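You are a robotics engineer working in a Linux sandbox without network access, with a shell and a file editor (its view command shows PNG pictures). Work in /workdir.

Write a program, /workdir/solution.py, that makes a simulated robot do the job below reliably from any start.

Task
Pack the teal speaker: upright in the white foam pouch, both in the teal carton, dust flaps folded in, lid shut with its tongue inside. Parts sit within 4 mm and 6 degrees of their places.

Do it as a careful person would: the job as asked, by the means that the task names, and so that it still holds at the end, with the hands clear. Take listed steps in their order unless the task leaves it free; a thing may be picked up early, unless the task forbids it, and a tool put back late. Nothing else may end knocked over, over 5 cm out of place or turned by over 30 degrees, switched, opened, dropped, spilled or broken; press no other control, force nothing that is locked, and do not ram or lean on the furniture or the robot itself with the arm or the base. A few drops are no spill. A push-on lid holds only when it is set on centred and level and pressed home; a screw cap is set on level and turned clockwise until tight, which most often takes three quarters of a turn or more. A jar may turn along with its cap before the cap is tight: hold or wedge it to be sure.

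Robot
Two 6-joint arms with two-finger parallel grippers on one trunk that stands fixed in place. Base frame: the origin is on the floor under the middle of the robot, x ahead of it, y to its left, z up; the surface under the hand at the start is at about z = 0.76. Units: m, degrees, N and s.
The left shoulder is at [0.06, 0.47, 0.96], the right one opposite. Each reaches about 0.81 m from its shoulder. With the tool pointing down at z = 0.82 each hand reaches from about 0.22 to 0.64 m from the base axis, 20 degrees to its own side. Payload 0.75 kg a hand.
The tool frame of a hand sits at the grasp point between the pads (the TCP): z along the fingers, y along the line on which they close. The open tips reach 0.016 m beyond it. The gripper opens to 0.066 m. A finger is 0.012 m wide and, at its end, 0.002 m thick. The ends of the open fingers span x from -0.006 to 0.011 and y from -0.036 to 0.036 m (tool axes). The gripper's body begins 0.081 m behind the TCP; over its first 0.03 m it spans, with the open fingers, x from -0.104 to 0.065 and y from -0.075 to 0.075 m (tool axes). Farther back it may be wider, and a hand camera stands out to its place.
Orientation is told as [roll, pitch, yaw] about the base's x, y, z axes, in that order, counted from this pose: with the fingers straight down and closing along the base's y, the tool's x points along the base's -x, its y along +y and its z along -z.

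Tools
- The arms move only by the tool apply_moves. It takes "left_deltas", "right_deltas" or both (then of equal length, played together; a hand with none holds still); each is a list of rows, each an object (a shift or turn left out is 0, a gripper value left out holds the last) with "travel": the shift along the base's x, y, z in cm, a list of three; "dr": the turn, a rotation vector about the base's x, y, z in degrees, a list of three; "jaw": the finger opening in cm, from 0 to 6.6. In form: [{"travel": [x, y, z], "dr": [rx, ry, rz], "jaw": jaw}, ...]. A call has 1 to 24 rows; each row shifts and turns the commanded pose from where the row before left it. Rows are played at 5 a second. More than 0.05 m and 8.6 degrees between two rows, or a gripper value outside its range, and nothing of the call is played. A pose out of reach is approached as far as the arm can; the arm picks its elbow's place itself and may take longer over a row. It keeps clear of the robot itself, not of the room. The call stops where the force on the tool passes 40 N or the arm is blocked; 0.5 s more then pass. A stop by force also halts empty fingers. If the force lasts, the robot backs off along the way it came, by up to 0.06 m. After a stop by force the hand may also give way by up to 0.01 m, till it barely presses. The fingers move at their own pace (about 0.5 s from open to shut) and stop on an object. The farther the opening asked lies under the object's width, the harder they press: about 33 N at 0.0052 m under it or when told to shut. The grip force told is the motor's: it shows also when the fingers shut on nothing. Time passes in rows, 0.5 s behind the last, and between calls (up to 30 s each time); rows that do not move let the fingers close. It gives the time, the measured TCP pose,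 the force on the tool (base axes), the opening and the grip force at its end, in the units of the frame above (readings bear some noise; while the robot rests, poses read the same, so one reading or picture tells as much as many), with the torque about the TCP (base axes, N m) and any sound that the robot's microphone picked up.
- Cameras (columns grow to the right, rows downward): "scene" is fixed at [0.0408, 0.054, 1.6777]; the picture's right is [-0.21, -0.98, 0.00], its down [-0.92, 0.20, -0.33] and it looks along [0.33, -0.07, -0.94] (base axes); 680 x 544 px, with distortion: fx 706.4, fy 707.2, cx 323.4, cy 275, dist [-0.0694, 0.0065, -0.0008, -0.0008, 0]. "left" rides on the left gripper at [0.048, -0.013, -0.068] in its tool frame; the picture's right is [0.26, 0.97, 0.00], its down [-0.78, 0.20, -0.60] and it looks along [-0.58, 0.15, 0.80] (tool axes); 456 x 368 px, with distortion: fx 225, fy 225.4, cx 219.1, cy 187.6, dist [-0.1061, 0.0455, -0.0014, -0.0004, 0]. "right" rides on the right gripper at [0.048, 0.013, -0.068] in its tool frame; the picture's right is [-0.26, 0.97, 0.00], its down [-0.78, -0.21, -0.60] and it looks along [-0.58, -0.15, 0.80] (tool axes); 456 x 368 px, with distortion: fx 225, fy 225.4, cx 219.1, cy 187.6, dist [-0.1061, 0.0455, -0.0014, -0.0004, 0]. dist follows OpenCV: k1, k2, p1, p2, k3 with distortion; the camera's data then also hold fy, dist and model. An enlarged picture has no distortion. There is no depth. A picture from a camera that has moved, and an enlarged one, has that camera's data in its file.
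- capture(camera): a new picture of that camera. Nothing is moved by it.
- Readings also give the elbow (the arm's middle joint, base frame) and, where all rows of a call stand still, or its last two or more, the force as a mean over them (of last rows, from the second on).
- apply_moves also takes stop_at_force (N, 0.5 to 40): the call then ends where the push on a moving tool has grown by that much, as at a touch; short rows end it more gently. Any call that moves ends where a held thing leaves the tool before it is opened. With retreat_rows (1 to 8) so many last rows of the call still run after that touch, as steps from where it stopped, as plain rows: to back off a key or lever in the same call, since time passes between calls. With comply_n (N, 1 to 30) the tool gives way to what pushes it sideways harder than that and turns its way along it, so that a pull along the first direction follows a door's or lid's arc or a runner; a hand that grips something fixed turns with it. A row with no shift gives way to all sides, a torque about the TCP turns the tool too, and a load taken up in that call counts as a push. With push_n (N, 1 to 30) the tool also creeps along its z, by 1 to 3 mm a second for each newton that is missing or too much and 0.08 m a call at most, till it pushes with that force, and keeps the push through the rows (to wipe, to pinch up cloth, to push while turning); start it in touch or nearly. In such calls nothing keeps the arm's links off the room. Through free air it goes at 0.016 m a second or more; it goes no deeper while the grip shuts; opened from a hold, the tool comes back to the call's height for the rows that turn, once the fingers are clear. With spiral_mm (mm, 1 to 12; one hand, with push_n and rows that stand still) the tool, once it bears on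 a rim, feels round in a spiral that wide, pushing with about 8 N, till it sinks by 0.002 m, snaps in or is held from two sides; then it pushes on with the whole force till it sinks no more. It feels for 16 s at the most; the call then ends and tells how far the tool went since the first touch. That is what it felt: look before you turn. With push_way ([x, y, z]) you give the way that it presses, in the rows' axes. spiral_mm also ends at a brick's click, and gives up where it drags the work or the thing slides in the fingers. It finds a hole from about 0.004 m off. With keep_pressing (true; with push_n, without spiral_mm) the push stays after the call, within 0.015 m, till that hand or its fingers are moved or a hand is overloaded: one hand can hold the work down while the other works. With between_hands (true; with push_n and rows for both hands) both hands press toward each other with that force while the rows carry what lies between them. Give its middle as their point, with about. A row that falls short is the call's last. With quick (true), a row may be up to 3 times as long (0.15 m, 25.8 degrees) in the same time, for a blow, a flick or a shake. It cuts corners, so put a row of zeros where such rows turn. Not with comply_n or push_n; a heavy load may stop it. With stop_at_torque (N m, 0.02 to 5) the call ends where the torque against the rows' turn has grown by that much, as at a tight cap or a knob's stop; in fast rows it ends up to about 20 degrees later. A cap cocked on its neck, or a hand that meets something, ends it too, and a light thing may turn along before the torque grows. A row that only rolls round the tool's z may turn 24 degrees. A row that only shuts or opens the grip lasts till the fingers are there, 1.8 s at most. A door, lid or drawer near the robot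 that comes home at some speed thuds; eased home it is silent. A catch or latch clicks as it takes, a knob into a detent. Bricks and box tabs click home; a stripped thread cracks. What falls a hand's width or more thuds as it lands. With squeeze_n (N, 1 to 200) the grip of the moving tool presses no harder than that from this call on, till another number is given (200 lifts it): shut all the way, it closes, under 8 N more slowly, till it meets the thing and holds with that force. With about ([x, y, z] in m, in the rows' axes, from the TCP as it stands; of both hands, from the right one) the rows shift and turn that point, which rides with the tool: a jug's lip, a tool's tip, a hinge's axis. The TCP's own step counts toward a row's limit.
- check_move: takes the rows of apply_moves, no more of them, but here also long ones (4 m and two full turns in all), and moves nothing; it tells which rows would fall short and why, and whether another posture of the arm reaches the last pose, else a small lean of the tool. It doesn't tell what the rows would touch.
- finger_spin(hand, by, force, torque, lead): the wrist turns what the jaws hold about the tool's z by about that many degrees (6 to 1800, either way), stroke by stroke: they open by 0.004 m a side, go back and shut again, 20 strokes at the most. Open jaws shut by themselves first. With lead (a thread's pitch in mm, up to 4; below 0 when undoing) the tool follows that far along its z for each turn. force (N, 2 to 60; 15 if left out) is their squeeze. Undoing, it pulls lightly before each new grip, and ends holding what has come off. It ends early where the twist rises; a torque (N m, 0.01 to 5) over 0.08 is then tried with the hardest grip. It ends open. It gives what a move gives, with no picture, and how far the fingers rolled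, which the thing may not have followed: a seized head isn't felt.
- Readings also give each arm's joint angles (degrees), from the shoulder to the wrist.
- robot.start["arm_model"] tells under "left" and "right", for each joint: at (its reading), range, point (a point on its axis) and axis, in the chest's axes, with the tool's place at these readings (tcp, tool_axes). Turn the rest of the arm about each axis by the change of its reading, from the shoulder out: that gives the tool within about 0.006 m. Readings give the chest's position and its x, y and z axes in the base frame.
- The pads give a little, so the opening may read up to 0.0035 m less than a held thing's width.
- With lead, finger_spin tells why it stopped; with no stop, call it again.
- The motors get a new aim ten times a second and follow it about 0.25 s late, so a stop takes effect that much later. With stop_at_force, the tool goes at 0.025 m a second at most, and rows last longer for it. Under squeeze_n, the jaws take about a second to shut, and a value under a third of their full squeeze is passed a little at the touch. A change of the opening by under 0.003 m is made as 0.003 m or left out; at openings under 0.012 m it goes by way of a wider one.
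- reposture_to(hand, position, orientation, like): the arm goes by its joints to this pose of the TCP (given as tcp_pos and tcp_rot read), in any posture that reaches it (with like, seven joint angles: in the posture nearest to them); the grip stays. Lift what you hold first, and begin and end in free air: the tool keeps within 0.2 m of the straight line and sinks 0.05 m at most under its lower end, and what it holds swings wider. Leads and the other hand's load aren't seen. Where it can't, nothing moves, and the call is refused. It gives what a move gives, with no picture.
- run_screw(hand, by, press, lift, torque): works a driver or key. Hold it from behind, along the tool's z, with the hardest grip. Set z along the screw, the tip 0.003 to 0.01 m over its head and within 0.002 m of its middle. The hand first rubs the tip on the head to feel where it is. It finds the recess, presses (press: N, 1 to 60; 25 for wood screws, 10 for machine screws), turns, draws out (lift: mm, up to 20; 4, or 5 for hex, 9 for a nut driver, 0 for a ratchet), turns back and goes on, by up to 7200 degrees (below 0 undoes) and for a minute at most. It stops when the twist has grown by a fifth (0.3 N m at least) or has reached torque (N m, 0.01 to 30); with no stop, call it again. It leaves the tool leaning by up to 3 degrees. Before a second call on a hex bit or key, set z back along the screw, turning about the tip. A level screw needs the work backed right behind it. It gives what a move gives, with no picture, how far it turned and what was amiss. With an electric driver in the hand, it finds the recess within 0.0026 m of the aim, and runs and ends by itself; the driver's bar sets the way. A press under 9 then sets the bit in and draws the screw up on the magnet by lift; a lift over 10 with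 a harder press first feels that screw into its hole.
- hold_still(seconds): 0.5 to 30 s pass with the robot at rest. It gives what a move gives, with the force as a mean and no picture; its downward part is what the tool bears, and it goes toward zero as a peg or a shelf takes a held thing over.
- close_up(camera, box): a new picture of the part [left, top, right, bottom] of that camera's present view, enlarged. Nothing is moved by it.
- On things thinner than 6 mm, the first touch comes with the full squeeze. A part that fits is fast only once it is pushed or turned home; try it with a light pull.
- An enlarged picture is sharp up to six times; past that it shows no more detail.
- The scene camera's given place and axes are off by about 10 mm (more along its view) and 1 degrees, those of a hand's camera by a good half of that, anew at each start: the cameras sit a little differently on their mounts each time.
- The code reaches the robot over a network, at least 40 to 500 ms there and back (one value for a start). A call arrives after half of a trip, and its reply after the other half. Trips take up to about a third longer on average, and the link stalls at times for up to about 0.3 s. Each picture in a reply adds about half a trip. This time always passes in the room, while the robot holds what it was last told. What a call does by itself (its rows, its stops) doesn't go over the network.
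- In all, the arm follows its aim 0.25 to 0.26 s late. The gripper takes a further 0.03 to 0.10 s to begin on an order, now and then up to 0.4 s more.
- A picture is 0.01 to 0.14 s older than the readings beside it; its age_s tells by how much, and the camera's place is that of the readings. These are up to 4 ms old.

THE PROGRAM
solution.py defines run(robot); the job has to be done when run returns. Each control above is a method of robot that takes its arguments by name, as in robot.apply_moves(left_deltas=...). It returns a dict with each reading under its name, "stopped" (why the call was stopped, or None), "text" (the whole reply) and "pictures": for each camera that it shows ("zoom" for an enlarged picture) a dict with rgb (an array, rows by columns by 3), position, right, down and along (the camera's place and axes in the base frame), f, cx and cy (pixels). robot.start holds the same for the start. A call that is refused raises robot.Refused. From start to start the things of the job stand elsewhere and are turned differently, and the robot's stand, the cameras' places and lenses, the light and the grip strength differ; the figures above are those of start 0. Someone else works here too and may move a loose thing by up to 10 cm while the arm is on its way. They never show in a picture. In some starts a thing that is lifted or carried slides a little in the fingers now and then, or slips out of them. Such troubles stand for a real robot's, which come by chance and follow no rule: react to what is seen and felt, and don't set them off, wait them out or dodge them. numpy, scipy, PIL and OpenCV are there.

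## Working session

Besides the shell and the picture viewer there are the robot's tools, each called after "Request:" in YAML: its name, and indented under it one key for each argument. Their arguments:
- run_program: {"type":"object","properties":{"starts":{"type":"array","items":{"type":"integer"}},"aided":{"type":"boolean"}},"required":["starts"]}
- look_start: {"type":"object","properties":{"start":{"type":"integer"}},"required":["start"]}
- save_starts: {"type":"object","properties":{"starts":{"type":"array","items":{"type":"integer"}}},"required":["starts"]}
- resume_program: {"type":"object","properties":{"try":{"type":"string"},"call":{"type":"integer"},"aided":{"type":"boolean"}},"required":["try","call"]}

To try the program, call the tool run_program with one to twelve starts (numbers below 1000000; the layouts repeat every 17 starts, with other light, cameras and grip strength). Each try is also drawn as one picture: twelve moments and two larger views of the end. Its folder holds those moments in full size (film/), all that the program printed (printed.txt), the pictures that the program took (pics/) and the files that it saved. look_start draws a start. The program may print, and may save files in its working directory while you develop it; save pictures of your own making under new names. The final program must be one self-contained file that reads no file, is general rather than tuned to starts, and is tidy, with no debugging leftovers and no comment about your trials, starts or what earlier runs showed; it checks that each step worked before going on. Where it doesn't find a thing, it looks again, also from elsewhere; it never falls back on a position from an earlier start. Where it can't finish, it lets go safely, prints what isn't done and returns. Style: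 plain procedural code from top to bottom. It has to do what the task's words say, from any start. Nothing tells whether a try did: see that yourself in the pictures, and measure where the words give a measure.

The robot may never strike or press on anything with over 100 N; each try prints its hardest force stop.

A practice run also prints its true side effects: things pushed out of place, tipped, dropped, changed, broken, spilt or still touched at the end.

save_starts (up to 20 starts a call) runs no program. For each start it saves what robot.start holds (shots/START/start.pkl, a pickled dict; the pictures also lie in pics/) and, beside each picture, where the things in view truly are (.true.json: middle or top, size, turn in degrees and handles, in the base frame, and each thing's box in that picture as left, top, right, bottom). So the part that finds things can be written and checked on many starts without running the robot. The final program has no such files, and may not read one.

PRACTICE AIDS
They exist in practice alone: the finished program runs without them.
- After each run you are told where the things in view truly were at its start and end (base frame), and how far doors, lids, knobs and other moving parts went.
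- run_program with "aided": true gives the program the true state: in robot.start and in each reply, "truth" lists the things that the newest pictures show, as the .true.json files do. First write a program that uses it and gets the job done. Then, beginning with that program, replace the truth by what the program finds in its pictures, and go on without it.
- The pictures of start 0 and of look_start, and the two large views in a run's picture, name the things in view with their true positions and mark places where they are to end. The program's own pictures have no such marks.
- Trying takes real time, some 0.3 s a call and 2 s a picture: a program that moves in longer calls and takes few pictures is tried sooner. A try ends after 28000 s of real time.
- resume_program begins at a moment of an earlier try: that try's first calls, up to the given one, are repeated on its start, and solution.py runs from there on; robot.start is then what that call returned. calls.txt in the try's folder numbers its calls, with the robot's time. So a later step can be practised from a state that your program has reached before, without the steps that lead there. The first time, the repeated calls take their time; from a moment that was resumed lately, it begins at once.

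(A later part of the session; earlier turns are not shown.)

```bash
cd /workdir && sed -n 420,880p main.py
```

```text
    """An enlarged picture round some points, or None if they are out of the camera's view."""
    size = np.array(lens['rgb'].shape[1::-1])
    uv = pixels(lens, points)
    low, high = np.maximum(uv.min(0) - margin, 0), np.minimum(uv.max(0) + margin, size)
    if (high - low).min() < 20:
        return None
    return robot.close_up(camera=name, box=[int(v) for v in (*low, *high)])['pictures']['zoom']


def padded(mesh, pad):
    """The corners of a box round the mesh."""
    return np.array(list(itertools.product(*zip(mesh['V'].min(0) - pad, mesh['V'].max(0) + pad))))


# ---------------------------------------------------------------- arms
# The joints' readings are off by constant angles ('offset'), and the camera sits off its
# given place ('mount'). Both are found from pictures. 'hand' poses are true ones.

DOWN = np.diag([-1.0, 1.0, -1.0])
TOOL_AXES = ry(-np.pi / 2) @ DOWN
PLAY = np.array([0.30, 0.78, 0.42, 0.10, 0.12, 0.26]) * DEG     # half the friction's dead band
SAG = np.array([0, -0.9, -0.65, 0, 0, 0]) * DEG                 # how far the joints give under the arm's weight
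LOWEST = np.array([-170, -100, 26, -170, 15, -171]) * DEG
HIGHEST = np.array([170, 66, 165, 170, 122, 171]) * DEG
EASY_ELBOW = 45 * DEG                                           # a straighter arm is unsteady
OVER_ALL = 0.21                                                 # a height over all things


def forward(arm, q):
    upper, fore, tool, crank = arm['links']
    R = rz(q[0]) @ ry(q[1] + q[2] - np.pi / 2)
    wrist = arm['shoulder'] + (rz(q[0]) @ ry(q[1] + crank))[:, 2] * upper + R[:, 0] * fore
    R = R @ rx(q[3]) @ ry(q[4]) @ rx(q[5]) @ TOOL_AXES
    return frame(R, wrist + tool * R[:, 2])


def inverse(arm, T):
    """The joint angles for a tool pose; out of reach, the arm comes out stretched."""
    upper, fore, tool, crank = arm['links']
    w = T[:3, 3] - tool * T[:3, 2] - arm['shoulder']
    d = min(norm(w), upper + fore - 1e-6)
    waist = np.arctan2(w[1], w[0])
    lift = np.arctan2(norm(w[:2]), w[2]) - np.arccos((upper**2 + d * d - fore**2) / (2 * upper * d)) - crank
    elbow = np.arccos((d * d - upper**2 - fore**2) / (2 * upper * fore)) + crank
    M = (rz(waist) @ ry(lift + elbow - np.pi / 2)).T @ T[:3, :3] @ TOOL_AXES.T
    return np.array([waist, lift, elbow, np.arctan2(M[1, 0], -M[2, 0]), np.arccos(np.clip(M[0, 0], -1, 1)),
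                     np.arctan2(M[0, 1], M[0, 2])])


def tool_read(reply, side):
    R = Rotation.from_euler('xyz', reply[side + '_tcp_rot'], degrees=True).as_matrix()
    return frame(R @ DOWN, reply[side + '_tcp_pos'])


def new_arm(robot, side):
    model, chest = robot.start['arm_model'][side], np.array(robot.start['chest position'])
    shoulder, elbow, wrist = (np.array(model['point'][i]) for i in (1, 3, 5))
    crank = np.arctan2(norm((elbow - shoulder)[:2]) * np.sign((elbow - shoulder)[:2] @ (wrist - shoulder)[:2]),
                       (elbow - shoulder)[2]) - model['at'][1] * DEG
    tool, lens = tool_read(robot.start, side), robot.start['pictures'][side]
    given = inv(tool) @ camera_of(lens)
    arm = dict(robot=robot, side=side, shoulder=np.round(chest + shoulder, 3), lens=lens,
               links=(norm(elbow - shoulder), norm(wrist - elbow), norm(model['tcp'] - wrist), crank),
               given=given, mount=given, offset=np.zeros(6), trim=np.eye(4), views=[], ready=False, held=None,
               shut=False, brightest=0, sag=SAG, gap=robot.start[side + '_grip_width'])
    arm['q'] = inverse(arm, tool)
    arm['aim'] = forward(arm, arm['q'] + SAG)
    if norm(to_six(frame(DOWN) @ tool)[3:]) < 2.5 * DEG:        # told to point straight down, the hand sags a little
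        arm['aim'][:3, :3] = DOWN
    return arm


def hand(arm, q=None):
    return forward(arm, (arm['q'] if q is None else q) + arm['offset']) @ arm['trim']


def joints_for(arm, H):
    return inverse(arm, H @ inv(arm['trim'])) - arm['offset']


def reaches(arm, H, spare=0):
    q = joints_for(arm, H)
    return bool((q > LOWEST + spare).all() and (q < HIGHEST - spare).all())


def drive(arm, path, jaw=None, touching=False, rest=0, **options):
    """Play a path of joint angles, then so many rows of rest.

    The command leads each moving joint by its friction, and by the sag that earlier moves showed.
    """
    side, start = arm['side'], arm['q']
    rows, aim, expected, way = [], arm['aim'], start, np.zeros(6)
    for q in path:
        gone = q - expected
        way = np.sign(gone) * ((np.abs(gone) > 0.05 * DEG) | (gone * way > 0))
        last, aim, expected = aim, forward(arm, q + arm['sag'] + way * PLAY), expected + np.abs(way) * gone
        step = to_six(inv(last) @ aim)
        count = int(max(norm(step[:3]) / 0.048, norm(step[3:]) / (8.4 * DEG))) + 1
        travel, spin = last[:3, :3] @ step[:3] * 100 / count, last[:3, :3] @ step[3:] / DEG / count
        rows += [dict(travel=travel.tolist(), dr=spin.tolist()) for _ in range(count)]
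    rows += [{} for _ in range(rest if rows else max(rest, 1))]
    if jaw is not None:
        rows[0]['jaw'], arm['shut'] = jaw * 100, jaw == 0
    for first in range(0, len(rows), 24):
        reply = arm['robot'].apply_moves(**{side + '_deltas': rows[first:first + 24]}, **options)
        if reply['stopped']:
            break
    tool = tool_read(reply, side)
    arm.update(q=inverse(arm, tool), gap=reply[side + '_grip_width'], aim=tool if reply['stopped'] else aim)
    if reply['stopped']:
        if 'left the tool' in reply['stopped']:
            forget_load(arm)
        raise Trouble('the %s arm was stopped: %s' % (side, reply['stopped']))
    if not touching:
        trust = np.interp(np.abs(expected - start).max(), [2 * DEG, 20 * DEG], [0.5, 0.9])
        arm['sag'] = np.clip(arm['sag'] + trust * (expected - arm['q']), -5 * DEG, 5 * DEG)
    return reply


def forget_load(arm):
    if arm['held'] and arm['held']['name'] == 'pouch':
        reshape(arm['held'], FIRST_FORM['pouch'])
    arm['held'] = None


def nudge(arm, step, rows=1, rest=1):
    """Shift the command a little; unlike a new aim, this cannot overshoot."""
    deltas = [dict(travel=(step * 100 / rows).tolist())] * rows + [{}] * rest
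    reply = arm['robot'].apply_moves(**{arm['side'] + '_deltas': deltas})
    arm.update(q=inverse(arm, tool_read(reply, arm['side'])), aim=shift(*step) @ arm['aim'])


def eased(count):
    """Shares of a way that begin and end gently."""
    speed = np.minimum(1, np.minimum(np.arange(1, count + 3), np.arange(count + 2, 0, -1)) / 3)
    return np.cumsum(speed) / speed.sum()


def line_to(arm, H, step, start=None):
    """Joint angles along a straight line to the pose H, with the wrist kept within its range."""
    qa = arm['q'] if start is None else joints_for(arm, start)
    qb = joints_for(arm, H)
    A, B = hand(arm, np.r_[qa[:5], 0]), hand(arm, np.r_[qb[:5], 0])
    length = max(norm(B[:3, 3] - A[:3, 3]) / step, np.abs(qb - qa).max() / (250 * DEG * step))
    path = []
    for u in eased(int(length) + 1) if length > 0.05 else ():
        spin = (1 - u) * qa[5] + u * qb[5]
        q = joints_for(arm, blend(A, B, u))
        path.append(np.r_[q[:5], spin + q[5]])
    return path


def move(arm, poses, step=0.03, **options):
    """Go in straight lines through some poses."""
    path = []
    for start, H in zip([None, *poses], poses):
        path += line_to(arm, H, step, start)
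    return drive(arm, path, **options)


def settle(arm, H, point, within=0.0008, below=0.005):
    """Correct by the readings till that point of the hand is in its place.

    Small misses are left to the wrist, whose joints have the least friction.
    """
    for _ in range(6):
        now = hand(arm)
        miss, twist = apply(H, point) - apply(now, point), yaw_of(H @ inv(now))
        wrist = apply(now, [0, 0, -arm['links'][2]])
        lever = apply(now, point) - wrist
        swing = turn(np.cross(lever, miss * [1, 1, 0]) / (lever @ lever) - twist * unit(lever))
        goal = frame(swing, wrist) @ frame(p=-wrist) @ now
        if not -0.0025 < miss[2] < below or tilt_of(H @ inv(goal)) > 1.2 * DEG:
            goal = shift(z=-np.clip(miss[2], 0, below) * (miss[2] < below)) @ H
        elif norm(miss[:2]) < within and abs(twist) < 0.5 * DEG:
            break
        drive(arm, [joints_for(arm, goal)], rest=1)


def set_jaw(arm, gap, **options):
    return drive(arm, [], jaw=gap, touching=True, rest=2, **options)


def leaned(arm, H, point, most, elbow=LOWEST[2]):
    """The pose leaned about a point of the hand till the elbow is bent that far, or None."""
    pivot = apply(H, point)
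    axis = unit(np.cross(pivot - arm['shoulder'], [0, 0, 1]))
    for lean in np.linspace(0, most, int(most / (1.5 * DEG)) + 2):
        pose = frame(turn(lean * axis), pivot) @ frame(p=-pivot) @ H
        if joints_for(arm, pose)[2] > elbow:
            return pose if reaches(arm, pose) else None
    return None


def within_reach(arm, H, point, most):
    """The pose, leaned by a share of the allowed angle for a steady arm, or by all of it for reach."""
    for share, elbow in ((0.5, EASY_ELBOW), (0.7, 35 * DEG), (1, LOWEST[2])):
        pose = leaned(arm, H, point, share * most, elbow)
        if pose is not None:
            return pose
    raise Trouble('the %s arm does not reach its work' % arm['side'])


def lowest_point(arm):
    """The foot of what the hand holds, or else its fingertips."""
    return arm['hold'][:3, 3] if arm['held'] else TIP


def lifted(arm, H, height):
    """The pose raised till its lowest point is that high over the bench."""
    point = lowest_point(arm)
    H = shift(z=max(0, TABLE + height - apply(H, point)[2])) @ H
    pose = leaned(arm, H, point, 40 * DEG, 32 * DEG)
    return H if pose is None else pose


def drawn_back(arm, distance):
    """The hand's pose drawn back along its fingers."""
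    return lifted(arm, hand(arm) @ shift(z=-distance), 0)


def park(arm):
    """Take the hand out of the way and out of the scene camera's view of the work."""
    H = frame(DOWN, [0.30, 0.50 * np.sign(arm['shoulder'][1]), 1.05])
    if norm(hand(arm)[:3, 3] - H[:3, 3]) > 0.03:
        low = apply(hand(arm), lowest_point(arm))[2] < TABLE + OVER_ALL - 0.02
        back = drawn_back(arm, 0.06 * (low and not arm['held']))
        move(arm, [back, lifted(arm, back, OVER_ALL), H], step=0.025 if arm['held'] else 0.045)


# ---------------------------------------------------------------- finding the things

MAT_DEPTH = 0.28
FREE = [0.03] * 3 + [0.1] * 3                        # how far a fit may shift and turn a pose
STANDING = [0.03, 0.03, 0.0005, 0.002, 0.002, 0.1]
FORM_SPREAD = {'speaker': [], 'pouch': [1e-4], 'carton': [0.05] * 4}


def new_thing(name):
    thing = dict(name=name, pose=None, touches=0, carried=0, contents=[], seats=np.zeros((0, 2)))
    reshape(thing, FIRST_FORM[name])
    return thing


def reshape(thing, form):
    """Give a thing its form, its mesh and points along its edges to keep clear of."""
    mesh = BUILD[thing['name']](form)
    ends = mesh['V'][mesh['E'][:, :2]]
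    points = np.concatenate([ends[:, 0] + u * (ends[:, 1] - ends[:, 0]) for u in np.linspace(0, 1, 12)])
    points = points[np.unique(np.round(points / 0.008), axis=0, return_index=True)[1]]
    thing.update(form=np.array(form), mesh=mesh, points=points)


def meshes_of(things, view, but=()):
    """The meshes of the things with a known place, as seen from a camera at that pose."""
    return [moved(thing['mesh'], inv(view) @ thing['pose']) for thing in things.values()
            if thing['pose'] is not None and thing['name'] not in but]


def find_on_bench(pic, view, thing):
    """Search a picture of the bench for a thing; returns its pose or None."""
    name, top = thing['name'], HEIGHT[thing['name']]
    white, teal = channels(pic)[..., 0] > 0.3, channels(pic)[..., 1] > 0.3
    share = cv2.blur(np.float32(teal if name == 'speaker' else white | teal), (25, 25))
    shifts, loaded = grid(0.04, 0.004), name == 'carton' and thing['contents']
    for form in [thing['form'], *LATER_FOLDS] if loaded else [thing['form']]:
        yaws = np.arange(0, 180 if name == 'pouch' else 360, 6) * DEG
        if loaded and form[LID] < 120 * DEG:
            yaws = np.arange(-72, 73, 6) * DEG
        mesh, found = BUILD[name](form), []
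        for x, y in itertools.product(np.arange(0.25, 0.66, 0.08), np.arange(-0.32, 0.33, 0.08)):
            T = inv(view) @ shift(x, y, TABLE)
            uv = pixels(pic, apply(T, shifts + [0, 0, top]))
            likely = (sample(share, uv[None])[0] > 0.3) & in_view(pic, uv)
            if likely.any():
                found.append(search(pic, mesh, T, shifts[likely], yaws))
        T, _, quality = best_of(fit(pic, BUILD[name], T, form, (), [0.03] * 5 + [0.2] + FORM_SPREAD[name])
                                for _, T in sorted(found, key=lambda entry: -entry[0])[:8])
        if quality > 0.74 and tilt_of(view @ T) < 10 * DEG:
            reshape(thing, form)
            ray = apply(view @ T, [0, 0, top]) - view[:3, 3]
            place = view[:3, 3] + ray * (TABLE + top - view[2, 3]) / ray[2]
            return frame(rz(yaw_of(view @ T)), place - [0, 0, top])
    return None


def find_by_hand(arms, thing):
    """Search the bench for a thing from several places with the hands' cameras."""
    for arm in arms:
        park(arm)
    for arm, aside in itertools.product(arms, (0.18, 0.03)):
        R = ry(5 * DEG) @ DOWN
        H = leaned(arm, frame(R, [0.30, aside * np.sign(arm['shoulder'][1]), TABLE + 0.30]), TIP, 30 * DEG)
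        if H is not None and not arm['held']:
            move(arm, [H], step=0.045, jaw=WIDE)
            pic = arm['robot'].capture(camera=arm['side'])['pictures'][arm['side']]
            pose = find_on_bench(pic, hand(arm) @ arm['mount'], thing)
            park(arm)
            if pose is not None:
                return pose
    raise Trouble('the %s is not in sight' % thing['name'])


def work_area(pic, things):
    """The corners of the patch of the black mat from its near edge to the farthest of the things.

    The near edge may be hidden or dark, so it is reckoned from the far one, where the green bench begins.
    """
    feet = np.concatenate([apply(thing['pose'], rounded(*HALF_SIZE[name], 0, 0)) for name, thing in things.items()])
    low, high = feet.min(0)[:2], feet.max(0)[:2]
    x, y = np.meshgrid(np.arange(0.45, low[0] + MAT_DEPTH + 0.04, 0.002), np.arange(-0.25, 0.25, 0.004))
    points = apply(inv(camera_of(pic)), np.stack([x, y, np.full_like(x, TABLE)], -1))
    rgb = np.log(sample(np.float32(pic['rgb']), pixels(pic, points)) + 8)
    step = np.float32([[-1] * 8 + [0] * 3 + [1] * 8]) / 8
    greener = np.median(cv2.filter2D(np.clip(rgb[..., 1] - rgb[..., 0], -0.4, 0.4), -1, step), axis=0)
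    if greener.max() > 0.08:
        low[0] = min(low[0], x[0, greener.argmax()] - MAT_DEPTH)
    return np.array([low - [0, 0.02], high + [0, 0.02]])


def find_fingers(arm):
    """Find where the camera sits on the hand from the outline of the open fingers.

    They are as dark as the mat, so each pixel is taken from the brightest of all pictures so far.
    """
    form, T = np.array([arm['gap']]), inv(arm['given'])
    pic = arm['robot'].close_up(camera=arm['side'], box=[0, 0, *arm['lens']['rgb'].shape[1::-1]])['pictures']['zoom']
    arm['brightest'] = np.maximum(arm['brightest'], pic['rgb'])
    pic = dict(pic, rgb=arm['brightest'])

    def near_tips(edges):
        return edges['P'][:, 2] > -0.025

    edges = outline(fingers_mesh(form), T, step=0.002)
    edges = pick_rows(edges, near_tips(edges))
    smooth = cv2.GaussianBlur(channels(pic)[..., 2], (0, 0), 1.2)
    slopes = np.stack([cv2.Sobel(smooth, cv2.CV_32F, 1, 0), cv2.Sobel(smooth, cv2.CV_32F, 0, 1)], -1) / 4
    shifts, scores = grid(0.018, 0.001, axes=3), []
    for some in np.array_split(shifts, 20):
        slope = sample(slopes, pixels(pic, apply(T, edges['P'])[None] + some[:, None]))
        darker = np.maximum(-(slope * on_screen(pic, T, edges)[1]).sum(-1), 0)
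        scores.append(np.minimum(darker * (darker / (norm(slope, axis=-1) + 1e-6)) ** 4, 0.06).mean(1))
    T = frame(p=shifts[np.concatenate(scores).argmax()]) @ T
    arm['mount'] = inv(fit(pic, fingers_mesh, T, form, (), [0.01] * 3 + [0.006] * 3 + [1e-6], 0.0015, near_tips)[0])


def calibrate(arm):
    """Find the joints' offsets: things stand upright on the bench and stay put between views."""
    def misses(x):
        trim, out, last = from_six(x[6:]), [x / np.repeat([1.5 * DEG, 0.001, 0.5 * DEG], [6, 3, 3])], {}
        for key, q, seen in arm['views']:
            T = forward(arm, q + x[:6]) @ trim @ arm['mount'] @ seen
            noise = 0.6 * DEG if key[0] == 'carton' else 0.3 * DEG
            out += [T[:2, 2] / noise, [(T[2, 3] - TABLE - HEIGHT[key[0]]) / 0.003]]
            if key in last:
                out.append(to_six(inv(last[key]) @ T)[[0, 1, 2, 5]] / [0.0005, 0.0005, 0.001, 0.2 * DEG])
            last[key] = T
        return np.concatenate(out)

    x = np.r_[arm['offset'], to_six(arm['trim'])]
    for scale in (8, 1.5):
        x = least_squares(misses, x, loss='cauchy', f_scale=scale, x_scale=0.01, max_nfev=15).x
    arm['offset'], arm['trim'] = x[:6], from_six(x[6:])


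def hand_picture(arm, points):
    """An enlarged picture from the hand's camera round some points in the base frame."""
    if arm['held']:
        points = np.r_[points, apply(hand(arm) @ arm['hold'], padded(arm['held']['mesh'], 0.008))]
    pic = enlarge(arm['robot'], arm['side'], arm['lens'], apply(inv(hand(arm) @ arm['mount']), points))
    if pic is None:
        raise Trouble('the %s hand does not see its work' % arm['side'])
    arm['q'] = inverse(arm, camera_of(pic) @ inv(arm['given']))
    return pic, hand(arm) @ arm['mount']


def in_hand(arm):
    """The meshes of the fingers and of what they hold, in the camera's frame."""
    meshes = [fingers_mesh([arm['gap']])]
    if arm['held']:
        meshes.append(moved(arm['held']['mesh'], arm['hold']))
    return [moved(mesh, inv(arm['mount'])) for mesh in meshes]


def check_load(arm):
    if arm['held'] and arm['held']['name'] != 'carton' and arm['gap'] < 0.03:
        name = arm['held']['name']
        forget_load(arm)
        raise Trouble('the %s is not in the fingers' % name)


def measure_hold(arm, things, pic):
    """See how the load sits in the fingers, where it may have slid or swung; False if it is not made out.

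    The empty pouch gives too much to be measured, and the carton is held too near.
    """
    check_load(arm)
    thing = arm['held']
    if thing['name'] == 'carton' or thing['name'] == 'pouch' and not thing['contents']:
        return True
    others = in_hand(arm)[:1] + meshes_of(things, hand(arm) @ arm['mount'])
    spread = [0.01] * 3 + [0.05] * 3 + [0.03] * len(thing['form'])
    changes = [shift(x, 0, z) for z in (0, -0.008) for x in (0, 0.01, -0.01, 0.02, -0.02)]
    for change in changes + [frame(ry(swing * DEG)) for swing in (12, -12, 25, -25)]:
        grip = frame(p=apply(inv(arm['hold']), TIP))
        T, form, quality = fit(pic, BUILD[thing['name']], inv(arm['mount']) @ arm['hold'] @ grip @ change @ inv(grip),
                               thing['form'], others, spread, 0.006, is_bright)
        if quality > 0.6:
            arm['hold'] = arm['mount'] @ T
            reshape(thing, form)
            return True
    return False


def look(arm, things, name, doubt=0.015, spread=STANDING, needed=True, least=0.62):
    """Measure a standing thing with the hand's camera; doubt is how far off it may be.

    Returns the picture and the thing's pose in the camera's frame.
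    """
    thing, top = things[name], HEIGHT[name]
    for doubt in (doubt, 0.07) if needed else (doubt,):
        pic, view = hand_picture(arm, apply(thing['pose'], padded(thing['mesh'], doubt)))
        if arm['held'] and not measure_hold(arm, things, pic):
            raise Trouble('the %s has moved in the fingers' % arm['held']['name'])
        others, form = in_hand(arm) + meshes_of(things, view, but=[name]), thing['form']
        yaws = np.linspace(-1, 1, 7) * min(300 * doubt, 15) * DEG
        T = search(pic, thing['mesh'], inv(view) @ thing['pose'], grid(doubt, 0.002), yaws, others)[1]
        if name == 'carton':
            if needed and thing['contents']:
                form = search_folds(pic, T, form, others + [moved(mesh, T) for mesh in thing['contents']])
            form = np.where(np.abs(form - OPEN_FOLDS) < 10 * DEG, OPEN_FOLDS, form)
        T, form, quality = fit(pic, BUILD[name], T, form, others, spread + FORM_SPREAD[name], min(doubt, 0.008))
        if quality > least and tilt_of(view @ T) < 10 * DEG:
            break
    else:
        if needed:
            raise Trouble('the %s is not where it was seen before' % name)
        return pic, None
    if spread is FREE and quality > 0.8 and len(arm['views']) < 14:
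        arm['views'].append(((name, thing['touches']), arm['q'], T @ shift(z=top)))
        calibrate(arm)
    thing['pose'] = levelled(hand(arm) @ arm['mount'] @ T, top)
    reshape(thing, form)
    return pic, T


def bearing(arm, point):
    return np.arctan2(point[1] - arm['shoulder'][1], point[0] - arm['shoulder'][0])


def viewpoint(arm, thing, yaw, distance, lean=0):
    """A pose from which the hand's camera sees a thing's top past the fingertips, or None."""
    target = apply(thing['pose'], [0, 0, HEIGHT[thing['name']]])
    sight = distance * unit(np.array([-0.25, 0, 1])) + arm['mount'][:3, 3]
    sight += np.array([-0.03, 0, 0.04]) * (thing['name'] == 'carton')
    for lean in np.arange(lean, 50 * DEG, 3 * DEG):
        R = turn(-lean * rz(bearing(arm, target))[:, 1]) @ rz(yaw) @ DOWN
        H = frame(R, target - R @ sight)
        H = shift(z=max(0, TABLE + OVER_ALL + 0.03 * np.sin(lean) - apply(H, TIP)[2])) @ H
        if reaches(arm, H, spare=8 * DEG):
            return H
```

```bash
cd /workdir && sed -n 880,1290p main.py
```

```text
            return H
    return None


def view_from_above(arm, things, name, yaw=None, doubt=0.02):
    """Move the empty hand over a thing, turned to about that yaw, and look at it."""
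    thing = things[name]
    yaw = yaw_of(hand(arm) @ frame(DOWN)) if yaw is None else yaw
    for yaw in (yaw, bearing(arm, thing['pose'][:3, 3])):
        H = viewpoint(arm, thing, yaw, 0.19)
        if H is not None:
            move(arm, [lifted(arm, hand(arm), OVER_ALL), H], step=0.04, jaw=WIDE, squeeze_n=200)
            whole = name == 'pouch' or name == 'carton' and thing['form'][:3].min() > 120 * DEG
            return look(arm, things, name, doubt, FREE if whole else STANDING)
    raise Trouble('the %s arm cannot look at the %s' % (arm['side'], name))


def get_ready(arm, things, name):
    """Calibrate an arm by looking at a thing from several sides."""
    find_fingers(arm)
    for swing, distance, lean in ((0, 0.23, 8), (-80, 0.19, 0), (-20, 0.27, 28), (80, 0.19, 0), (20, 0.18, 0)):
        yaw = bearing(arm, things[name]['pose'][:3, 3]) + swing * DEG
        H = viewpoint(arm, things[name], yaw, distance, lean * DEG)
        if H is not None:
            move(arm, [H], step=0.04)
            if len(arm['views']) < 3:
                find_fingers(arm)
            look(arm, things, name, 0.025 if arm['views'] else 0.06, FREE)
    arm['ready'] = True


# ---------------------------------------------------------------- planning

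GRIP_DEPTH = {'speaker': 0.017, 'pouch': 0.020, 'carton': 0.017}
GRIP_LINE = {'speaker': -0.0008, 'pouch': 0, 'carton': 0.0343}     # the carton is held by its front wall
OFF_MIDDLE = {'pouch': 0.0023, 'carton': 0.0028}                   # a part that sits farther off is centred
SLIDE = {'pouch': [0.0003], 'carton': [0.00035, 0.0007]}           # how far each slides for a degree of slant
HAND_BOXES = np.array([[(-0.006, -0.041, 0.004), (0.011, 0.041, 0.016)],        # fingers
                       [(-0.013, -0.050, -0.014), (0.014, 0.050, 0.004)],
                       [(-0.023, -0.062, -0.039), (0.019, 0.062, -0.014)],
                       [(-0.030, -0.075, -0.081), (0.026, 0.075, -0.039)],
                       [(0.020, -0.035, -0.100), (0.085, 0.035, -0.052)],       # camera
                       [(-0.104, -0.075, -0.200), (0.085, 0.075, -0.081)]])     # body


def obstacles(things, but=()):
    points = [apply(thing['pose'], thing['points']) for thing in things.values()
              if thing['pose'] is not None and thing['name'] not in but]
    return np.concatenate(points + [[(0, 0, 1)]])


def room(points, T, boxes):
    """The least distance from some points to boxes that stand at the pose T."""
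    P = apply(inv(T), points)[:, None]
    return norm(np.maximum(np.maximum(boxes[:, 0] - P, P - boxes[:, 1]), 0), axis=2).min()


def boxes_of(thing):
    """One box round a thing's body and one round what stands out from its top."""
    V, top = thing['mesh']['V'], HEIGHT[thing['name']]
    body = np.array([*HALF_SIZE[thing['name']], top])
    upper = V[V[:, 2] > top - 0.002]
    return np.array([[body * [-1, -1, 0], body], [upper.min(0), upper.max(0)]])


def room_from_above(points, thing, place):
    """The room round a thing at some place, whatever the heights."""
    return room(points, place, boxes_of(thing) * [1, 1, 0] + [[0, 0, -1], [0, 0, 1]])


def is_overhung(things, name):
    """Whether the carton's lid or a flap is in the way over a thing."""
    points = obstacles(things, but=[name])
    return room_from_above(points[points[:, 2] > TABLE + 0.11], things[name], things[name]['pose']) < 0.006


def room_for(arm, points, H):
    """The room round a hand at the pose H and round what it holds, which may slide down in the fingers."""
    if not arm['held']:
        return room(points, H, HAND_BOXES)
    load = boxes_of(arm['held']) - [[0, 0, 0.015], [0, 0, 0]]
    return min(room(points, H, HAND_BOXES), room(points, H @ arm['hold'], load))


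def pose_cost(arm, points, H, point, most):
    """How awkward a working pose is; infinite where it is out of reach or too tight."""
    near = norm(H[:2, 3] - arm['shoulder'][:2]) < 0.7
    pose = leaned(arm, H, point, most, LOWEST[2] + 3 * DEG) if near else None
    gap = -1 if pose is None else room(np.r_[points, points - [0, 0, 0.03]], pose, HAND_BOXES)
    if gap < 0.004 or not reaches(arm, pose, 3 * DEG):
        return np.inf
    q = joints_for(arm, pose)
    return (tilt_of(pose @ inv(H)) / DEG + max(0, 0.02 - gap) / 0.004
            + (max(0, EASY_ELBOW - q[2]) / (7 * DEG)) ** 2 + (q[5] / (120 * DEG)) ** 2)


def grips(arms, things, name):
    """The ways to hold a thing across its width, as (cost, arm, the thing's pose in the hand)."""
    thing = things[name]
    if thing['pose'] is None:
        return [(0, arm, arm['hold']) for arm in arms if arm['held'] is thing]
    if is_overhung(things, name):
        return []
    points, found = obstacles(things, but=[name]), []
    middle = [0, GRIP_LINE[name], HEIGHT[name] - GRIP_DEPTH[name]]
    pitches = np.array([0, -10, 10] if name == 'carton' else [0, -10, 10, -20, 20]) * DEG
    for arm, flip, pitch in itertools.product(arms, FLIPS, pitches):
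        grip = frame(flip[:3, :3] @ ry(pitch) @ DOWN, middle) @ frame(p=-TIP)
        cost = pose_cost(arm, points, thing['pose'] @ grip, TIP, 5 * DEG) + abs(pitch) / (9 * DEG)
        found += [(cost, arm, inv(grip))] if cost < np.inf else []
    return found


def best_way(options, points, places, heights):
    """The cheapest of some grips to bring a thing down at one of some places, as (cost, arm, hold, place)."""
    best = (np.inf, None, None, None)
    for (cost, arm, hold), place in itertools.product(options, places):
        for height, most, weight in zip(heights, (6 * DEG, 1.5 * DEG), (0.4, 1)):
            if cost < best[0]:
                cost += weight * pose_cost(arm, points, place @ shift(z=height) @ inv(hold), hold[:3, 3], most)
        if cost < best[0]:
            best = (cost, arm, hold, place)
    return best


def way_into(arms, things, name, container):
    rim = HEIGHT[container]
    places = [] if is_overhung(things, container) else [things[container]['pose'] @ flip for flip in FLIPS]
    return best_way(grips(arms, things, name), obstacles(things, but=[name, container]), places,
                    (rim + 0.006, rim + GRIP_DEPTH[name] - HEIGHT[name]))


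def transfers(things):
    return [pair for pair in (('speaker', 'pouch'), ('pouch', 'carton')) if pair[0] in things]


def with_pose(things, name, pose):
    return {**things, name: dict(things[name], pose=pose)}


def at_berth(carton):
    """Whether the carton stands where both arms can work on its lid."""
    off = to_six(inv(carton['berth']) @ carton['pose'])
    return norm(off[:2]) < 0.03 and abs(off[5]) < 9 * DEG


def way_to_berth(arms, things):
    carton, points = things['carton'], obstacles(things, but=['carton'])
    free = room_from_above(points, carton, carton['berth']) > 0.012
    return best_way(grips(arms, things, 'carton'), points, [carton['berth']] * int(free), (0.005, 0))


def hitch(arms, things):
    """How awkward the steps that remain are; a next step that no arm can make counts heavily."""
    cost, most = (min(way_into(arms, things, 'speaker', 'pouch')[0], 60), 8) if 'speaker' in things else (0, 20)
    if not at_berth(things['carton']):
        cost += min(way_to_berth(arms, things)[0] / 4, most)
        things = with_pose(things, 'carton', things['carton']['berth'])
    return cost + (min(way_into(arms, things, 'pouch', 'carton')[0], most) if 'pouch' in things else 0)


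def free_places(arms, things, area, name):
    """Free places for a thing on the bench, those that both arms reach well first."""
    points, found = obstacles(things, but=[name]), []
    if name == 'pouch':
        points = np.r_[points, apply(things['carton']['berth'], things['carton']['points'])]
    for yaw in np.arange(0, 360 if name == 'carton' else 180, 30) * DEG:
        half = np.abs(rz(yaw)[:2, :2]) @ HALF_SIZE[name]
        for x, y in itertools.product(*map(np.arange, area[0] + half, area[1] - half, (0.02, 0.02))):
            place = frame(rz(yaw), [x, y, TABLE])
            gap = room_from_above(points, things[name], place)
            far = max(norm((place[:3, 3] - arm['shoulder'])[:2]) for arm in arms)
            if gap > 0.02:
                found.append((max(far, 0.52) + max(0, 0.055 - gap), place))
    return [place for _, place in sorted(found, key=lambda entry: entry[0])]


def way_aside(arms, things, area, name):
    """The best place to set a thing down for what follows, as (cost, arm, hold, place)."""
    options, points = grips(arms, things, name), obstacles(things, but=[name])
    places = free_places(arms, things, area, name) if options else []
    if name == 'carton' and way_to_berth(arms, things)[1]:
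        places.insert(0, things[name]['berth'])
    best, tried = (np.inf, None, None, None), 0
    for place in places:
        cost, arm, hold, place = best_way(options, points, [place @ flip for flip in FLIPS[:1 + (name != 'carton')]],
                                          (0.02, 0))
        if cost < np.inf:
            cost = cost / 2 + hitch(arms, with_pose(things, name, place))
            best, tried = min(best, (cost, arm, hold, place), key=lambda entry: entry[0]), tried + 1
        if tried > (20 if best[0] < 8 else 100):
            break
    return best


def centring_move(arms, things):
    """A move, as below, for a container in which a part has come to rest near an end, or else None.

    The container is let fall a few millimetres with one end low; the part then slides towards that end.
    """
    thing = things.get('pouch', things['carton'])
    name = thing['name']
    slants = [-off / slide for off, slide in zip(thing['seats'][:, 0], SLIDE[name]) if abs(off) > OFF_MIDDLE[name]]
    if not slants or thing['carried'] > 6:
        return None
    slant = np.clip(slants[0], -12, 12) * DEG
    place = thing.get('berth', thing['pose']) @ frame(ry(slant), [0, 0, 0.0075 + HALF_SIZE[name][0] * abs(slant)])
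    way = best_way(grips(arms, things, name), obstacles(things, but=[name]), [place], (0.02, 0))
    return (name, *way[1:]) if way[0] < 15 else None


def next_move(arms, things, area):
    """What to carry next, as (name, arm, hold, goal); the goal is a container's name or a place.

    The carton goes to its berth while it is still empty, so that nothing shifts in it afterwards.
    """
    name, goal = transfers(things)[0] if transfers(things) else (None, 'carton')
    if goal == 'carton' and not at_berth(things['carton']):
        name, cost, (arm, hold, goal) = 'carton', hitch(arms, things), way_to_berth(arms, things)[1:]
    else:
        cost, arm, hold, _ = way_into(arms, things, name, goal)
    if arm and cost < 7:
        return name, arm, hold, goal
    moves = [(hitch(arms, things), name, arm, hold, goal)] if arm else []
    for other in ('pouch', 'speaker', 'carton'):
        if other in things and all(move[0] > (7 if other == 'pouch' else 12) for move in moves):
            cost, arm, hold, place = way_aside(arms, things, area, other)
            moves += [(cost + 3 + 3 * things[other]['carried'], other, arm, hold, place)] if arm else []
    if not moves:
        raise Trouble('no arm can move the %s on' % name)
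    return min(moves, key=lambda entry: entry[0])[1:]


# ---------------------------------------------------------------- picking and placing

CARRY_HEIGHTS = (0.11, 0.135, 0.16, 0.19, 0.215, 0.24)
SEAT = 0.004                                                         # the height of a container's floor
OPENING = {'speaker': WIDE, 'pouch': WIDE, 'carton': 0.026}
CLEARANCE = {'speaker': 0.006, 'pouch': 0.002, 'carton': 0.008}      # beside each open finger
LIFT = {'speaker': 0.02, 'pouch': 0.02, 'carton': 0.006}             # over the free bench
RELEASE = {'speaker': 0.057, 'pouch': WIDE, 'carton': 0.020}
OVER_RIM = {'pouch': 0.004, 'carton': 0.0075}                        # fingers that open lower would wedge


def travel(arm, things, H, heights, **options):
    """Go to the pose H at the lowest of some heights that clears the things."""
    points = obstacles(things)
    for height in heights:
        via = [lifted(arm, hand(arm), height), lifted(arm, H, height)]
        if all(room_for(arm, points, hand(arm, q)) > 0.01 for q in line_to(arm, via[1], 0.015, via[0])):
            break
    move(arm, [*via, H], step=0.025 if arm['held'] else 0.035, **options)


def lower(arm, above, H, point, aside=np.inf):
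    """Go down from one pose to another; come back and return False if the hand stays high or strays aside."""
    now, sag = hand(arm), arm['sag']
    goal = frame((now @ inv(above))[:3, :3], apply(H, point)) @ frame(p=-apply(H, point)) @ H
    for _ in range(2):
        move(arm, [goal], step=0.012)
        miss = apply(hand(arm), point) - apply(H, point)
        if abs(miss @ H[:3, 1]) > aside:
            break
        if miss[2] < 0.006:
            return True
    arm['sag'] = sag
    move(arm, [now])
    return False


def pick(arm, things, name, hold):
    """Take a thing so that it has the pose 'hold' in the hand."""
    thing, entry = things[name], GRIP_DEPTH[name] + 0.006

    def over(rise, lean):
        return within_reach(arm, shift(z=rise) @ thing['pose'] @ inv(hold), TIP, lean * DEG)

    for _ in range(4):
        view_from_above(arm, things, name, yaw_of(thing['pose'] @ inv(hold) @ frame(DOWN)), doubt=0.03)
        if room(obstacles(things, but=[name]), over(0, 8), HAND_BOXES) < 0.001:
            raise Trouble('there is no room for the hand round the %s' % name)
        seen = thing['pose']
        move(arm, [over(entry + 0.015, 16)], jaw=OPENING[name])
        look(arm, things, name, doubt=0.008, needed=name != 'carton')
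        if norm((thing['pose'] - seen)[:2, 3]) > 0.008:
            continue
        above, astride = over(entry, 10), over(entry - 0.009, 10)
        move(arm, [above], step=0.015)
        settle(arm, above, TIP, within=0.35 * CLEARANCE[name])
        if lower(arm, above, astride, TIP, CLEARANCE[name]) and lower(arm, astride, over(0, 8), TIP):
            break
    else:
        raise Trouble('the fingers do not get round the %s' % name)
    settle(arm, over(0, 8), TIP, within=0.003 if name == 'carton' else 0.0013, below=0.004)
    set_jaw(arm, 0, squeeze_n=25 if name == 'speaker' or thing['contents'] else 3 if name == 'pouch' else 12)
    arm.update(held=thing, hold=inv(hand(arm)) @ thing['pose'], origin=thing['pose'])
    thing.update(pose=None, touches=thing['touches'] + 1)
    if name == 'pouch' and thing['contents']:
        reshape(thing, [0.92])
    move(arm, [lifted(arm, hand(arm), LIFT[name])], step=0.012)
    check_load(arm)


def let_go(arm):
    """Open the fingers a little and rise; returns the load's last pose."""
    name, pose = arm['held']['name'], hand(arm) @ arm['hold']
    set_jaw(arm, RELEASE[name])
    forget_load(arm)
    move(arm, [lifted(arm, hand(arm), apply(hand(arm), TIP)[2] - TABLE + 0.04)], step=0.015)
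    return pose


def load_at(arm, pose, lean):
    return within_reach(arm, pose @ inv(arm['hold']), arm['hold'][:3, 3], lean * DEG)


def set_down(arm, things, place):
    """Stand the load on the bench."""
    thing, lift = arm['held'], LIFT[arm['held']['name']]
    travel(arm, things, load_at(arm, shift(z=lift) @ place, 10), (lift, *CARRY_HEIGHTS))
    measure_hold(arm, things, hand_picture(arm, np.zeros((0, 3)))[0])
    move(arm, [load_at(arm, shift(z=-0.0015) @ place, 3)], step=0.008, touching=True)
    pose = let_go(arm)
    thing.update(pose=frame(rz(yaw_of(pose)), [*pose[:2, 3], TABLE]), carried=thing['carried'] + 1)
    if not thing['contents']:
        view_from_above(arm, things, thing['name'])
    elif not shows_speaker(arm, things, thing['name']):
        raise Trouble('the speaker is not seen in the %s' % thing['name'])


def side_view(arm, things, container, H):
    """The pose beside H from which the camera best fixes a container's place past the load, and how firmly."""
    thing, points, found = things[container], obstacles(things), [(-np.inf, 0, H)]
    for aside, back, height in itertools.product((-0.115, -0.085, 0.085, 0.115), (-0.035, -0.005, 0.025),
                                                 (0.11, 0.15, 0.19)):
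        V = lifted(arm, frame(p=H[:3, :2] @ [back, aside] * [1, 1, 0]) @ H, height)
        if reaches(arm, V) and room_for(arm, points, V) > 0.012:
            T = inv(V @ arm['mount']) @ thing['pose']
            edges = outline(thing['mesh'], T, in_hand(arm), step=0.005)
            seen = is_strong(edges) & in_view(arm['lens'], pixels(arm['lens'], apply(T, edges['P'])), 12)
            rows = np.c_[edges['N'][:, :2], np.cross(edges['P'], edges['N'])[:, 2] / 0.03][seen]
            firmness = np.sqrt(abs(np.linalg.eigvalsh(rows.T @ rows)[0]))
            found.append((firmness - tilt_of(V @ inv(H)) / (15 * DEG) - 8 * height, firmness, V))
    return max(found, key=lambda entry: entry[0])[1:]


def put_into(arm, things, container):
    """Lower the load into a container till the fingertips are at the rim, and let it go."""
    thing, target, rim = arm['held'], things[container], HEIGHT[container]
    place = way_into([arm], things, thing['name'], container)[3]
    if place is None:
        raise Trouble('the %s arm does not reach the %s' % (arm['side'], container))
    flip = inv(target['pose']) @ place

    def at(height, lean):
        return load_at(arm, target['pose'] @ flip @ shift(z=height), lean)

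    def deepest():
        tips = apply(inv(arm['hold']), TIP + [(-0.005, 0, 0), (0.005, 0, 0)])
        return at(rim + OVER_RIM[container] - tips[:, 2].min(), 3)

    firmness, beside = side_view(arm, things, container, at(rim + 0.018, 15))
    if firmness > 2:
        travel(arm, things, beside, CARRY_HEIGHTS)
        look(arm, things, container, doubt=0.006)
    travel(arm, things, at(rim + 0.018, 15), CARRY_HEIGHTS)
    for _ in range(3):
        if not measure_hold(arm, things, hand_picture(arm, np.zeros((0, 3)))[0]):
            raise Trouble('the %s has moved in the fingers' % thing['name'])
        foot, above = arm['hold'][:3, 3], at(rim + 0.008, 8)
        move(arm, [above])
        settle(arm, above, foot, within=0.0012)
        if lower(arm, above, at(rim - 0.012, 6), foot):
            break
    else:
        raise Trouble('the %s does not enter the %s' % (thing['name'], container))
    target['touches'] += 1
    if not lower(arm, at(rim - 0.012, 6), shift(z=0.004) @ deepest(), foot):
        raise Trouble('the %s sticks in the %s' % (thing['name'], container))
    look(arm, things, container, doubt=0.004, needed=False)
    settle(arm, deepest(), arm['hold'][:3, 3], within=0.001)
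    let_go(arm)
    if not is_seated(arm, things, thing['name'], container):
        raise Trouble('the %s is not seen in the %s' % (thing['name'], container))


def shows_speaker(arm, things, container):
    """Look for the knob and key of a speaker that stands on a container's floor.

    Notes how far each part in the container sits from the middle of the one round it.
    """
    pic, T = view_from_above(arm, things, container)
    plain, nested = FIRST_FORM['pouch'], container == 'carton'
    wrap = [moved(pouch_mesh(plain), shift(z=SEAT))] * nested
    others = in_hand(arm) + [moved(things[container]['mesh'], T)]

    def controls(edges):
        return is_strong(edges) & (np.abs(edges['P'][:, :2]) < [0.03, 0.015]).all(1)

    def rim(edges):
        return edges['P'][:, 2] > HEIGHT['pouch'] - 0.0005

    U, _, quality = best_of(fit(pic, speaker_mesh, T @ shift(z=SEAT * (1 + nested)) @ flip, np.zeros(0),
                                others + [moved(mesh, T) for mesh in wrap], STANDING, 0.007, controls)
                            for flip in FLIPS)
    places = [(inv(T) @ U)[:2, 3]]
    if quality < 0.55 or norm(places[0]) > 0.012:
        return False
    if nested:
        others.append(moved(speaker_mesh(), U))
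        P = best_of(fit(pic, pouch_mesh, T @ shift(x, places[0][1] / 2, SEAT), plain, others,
```

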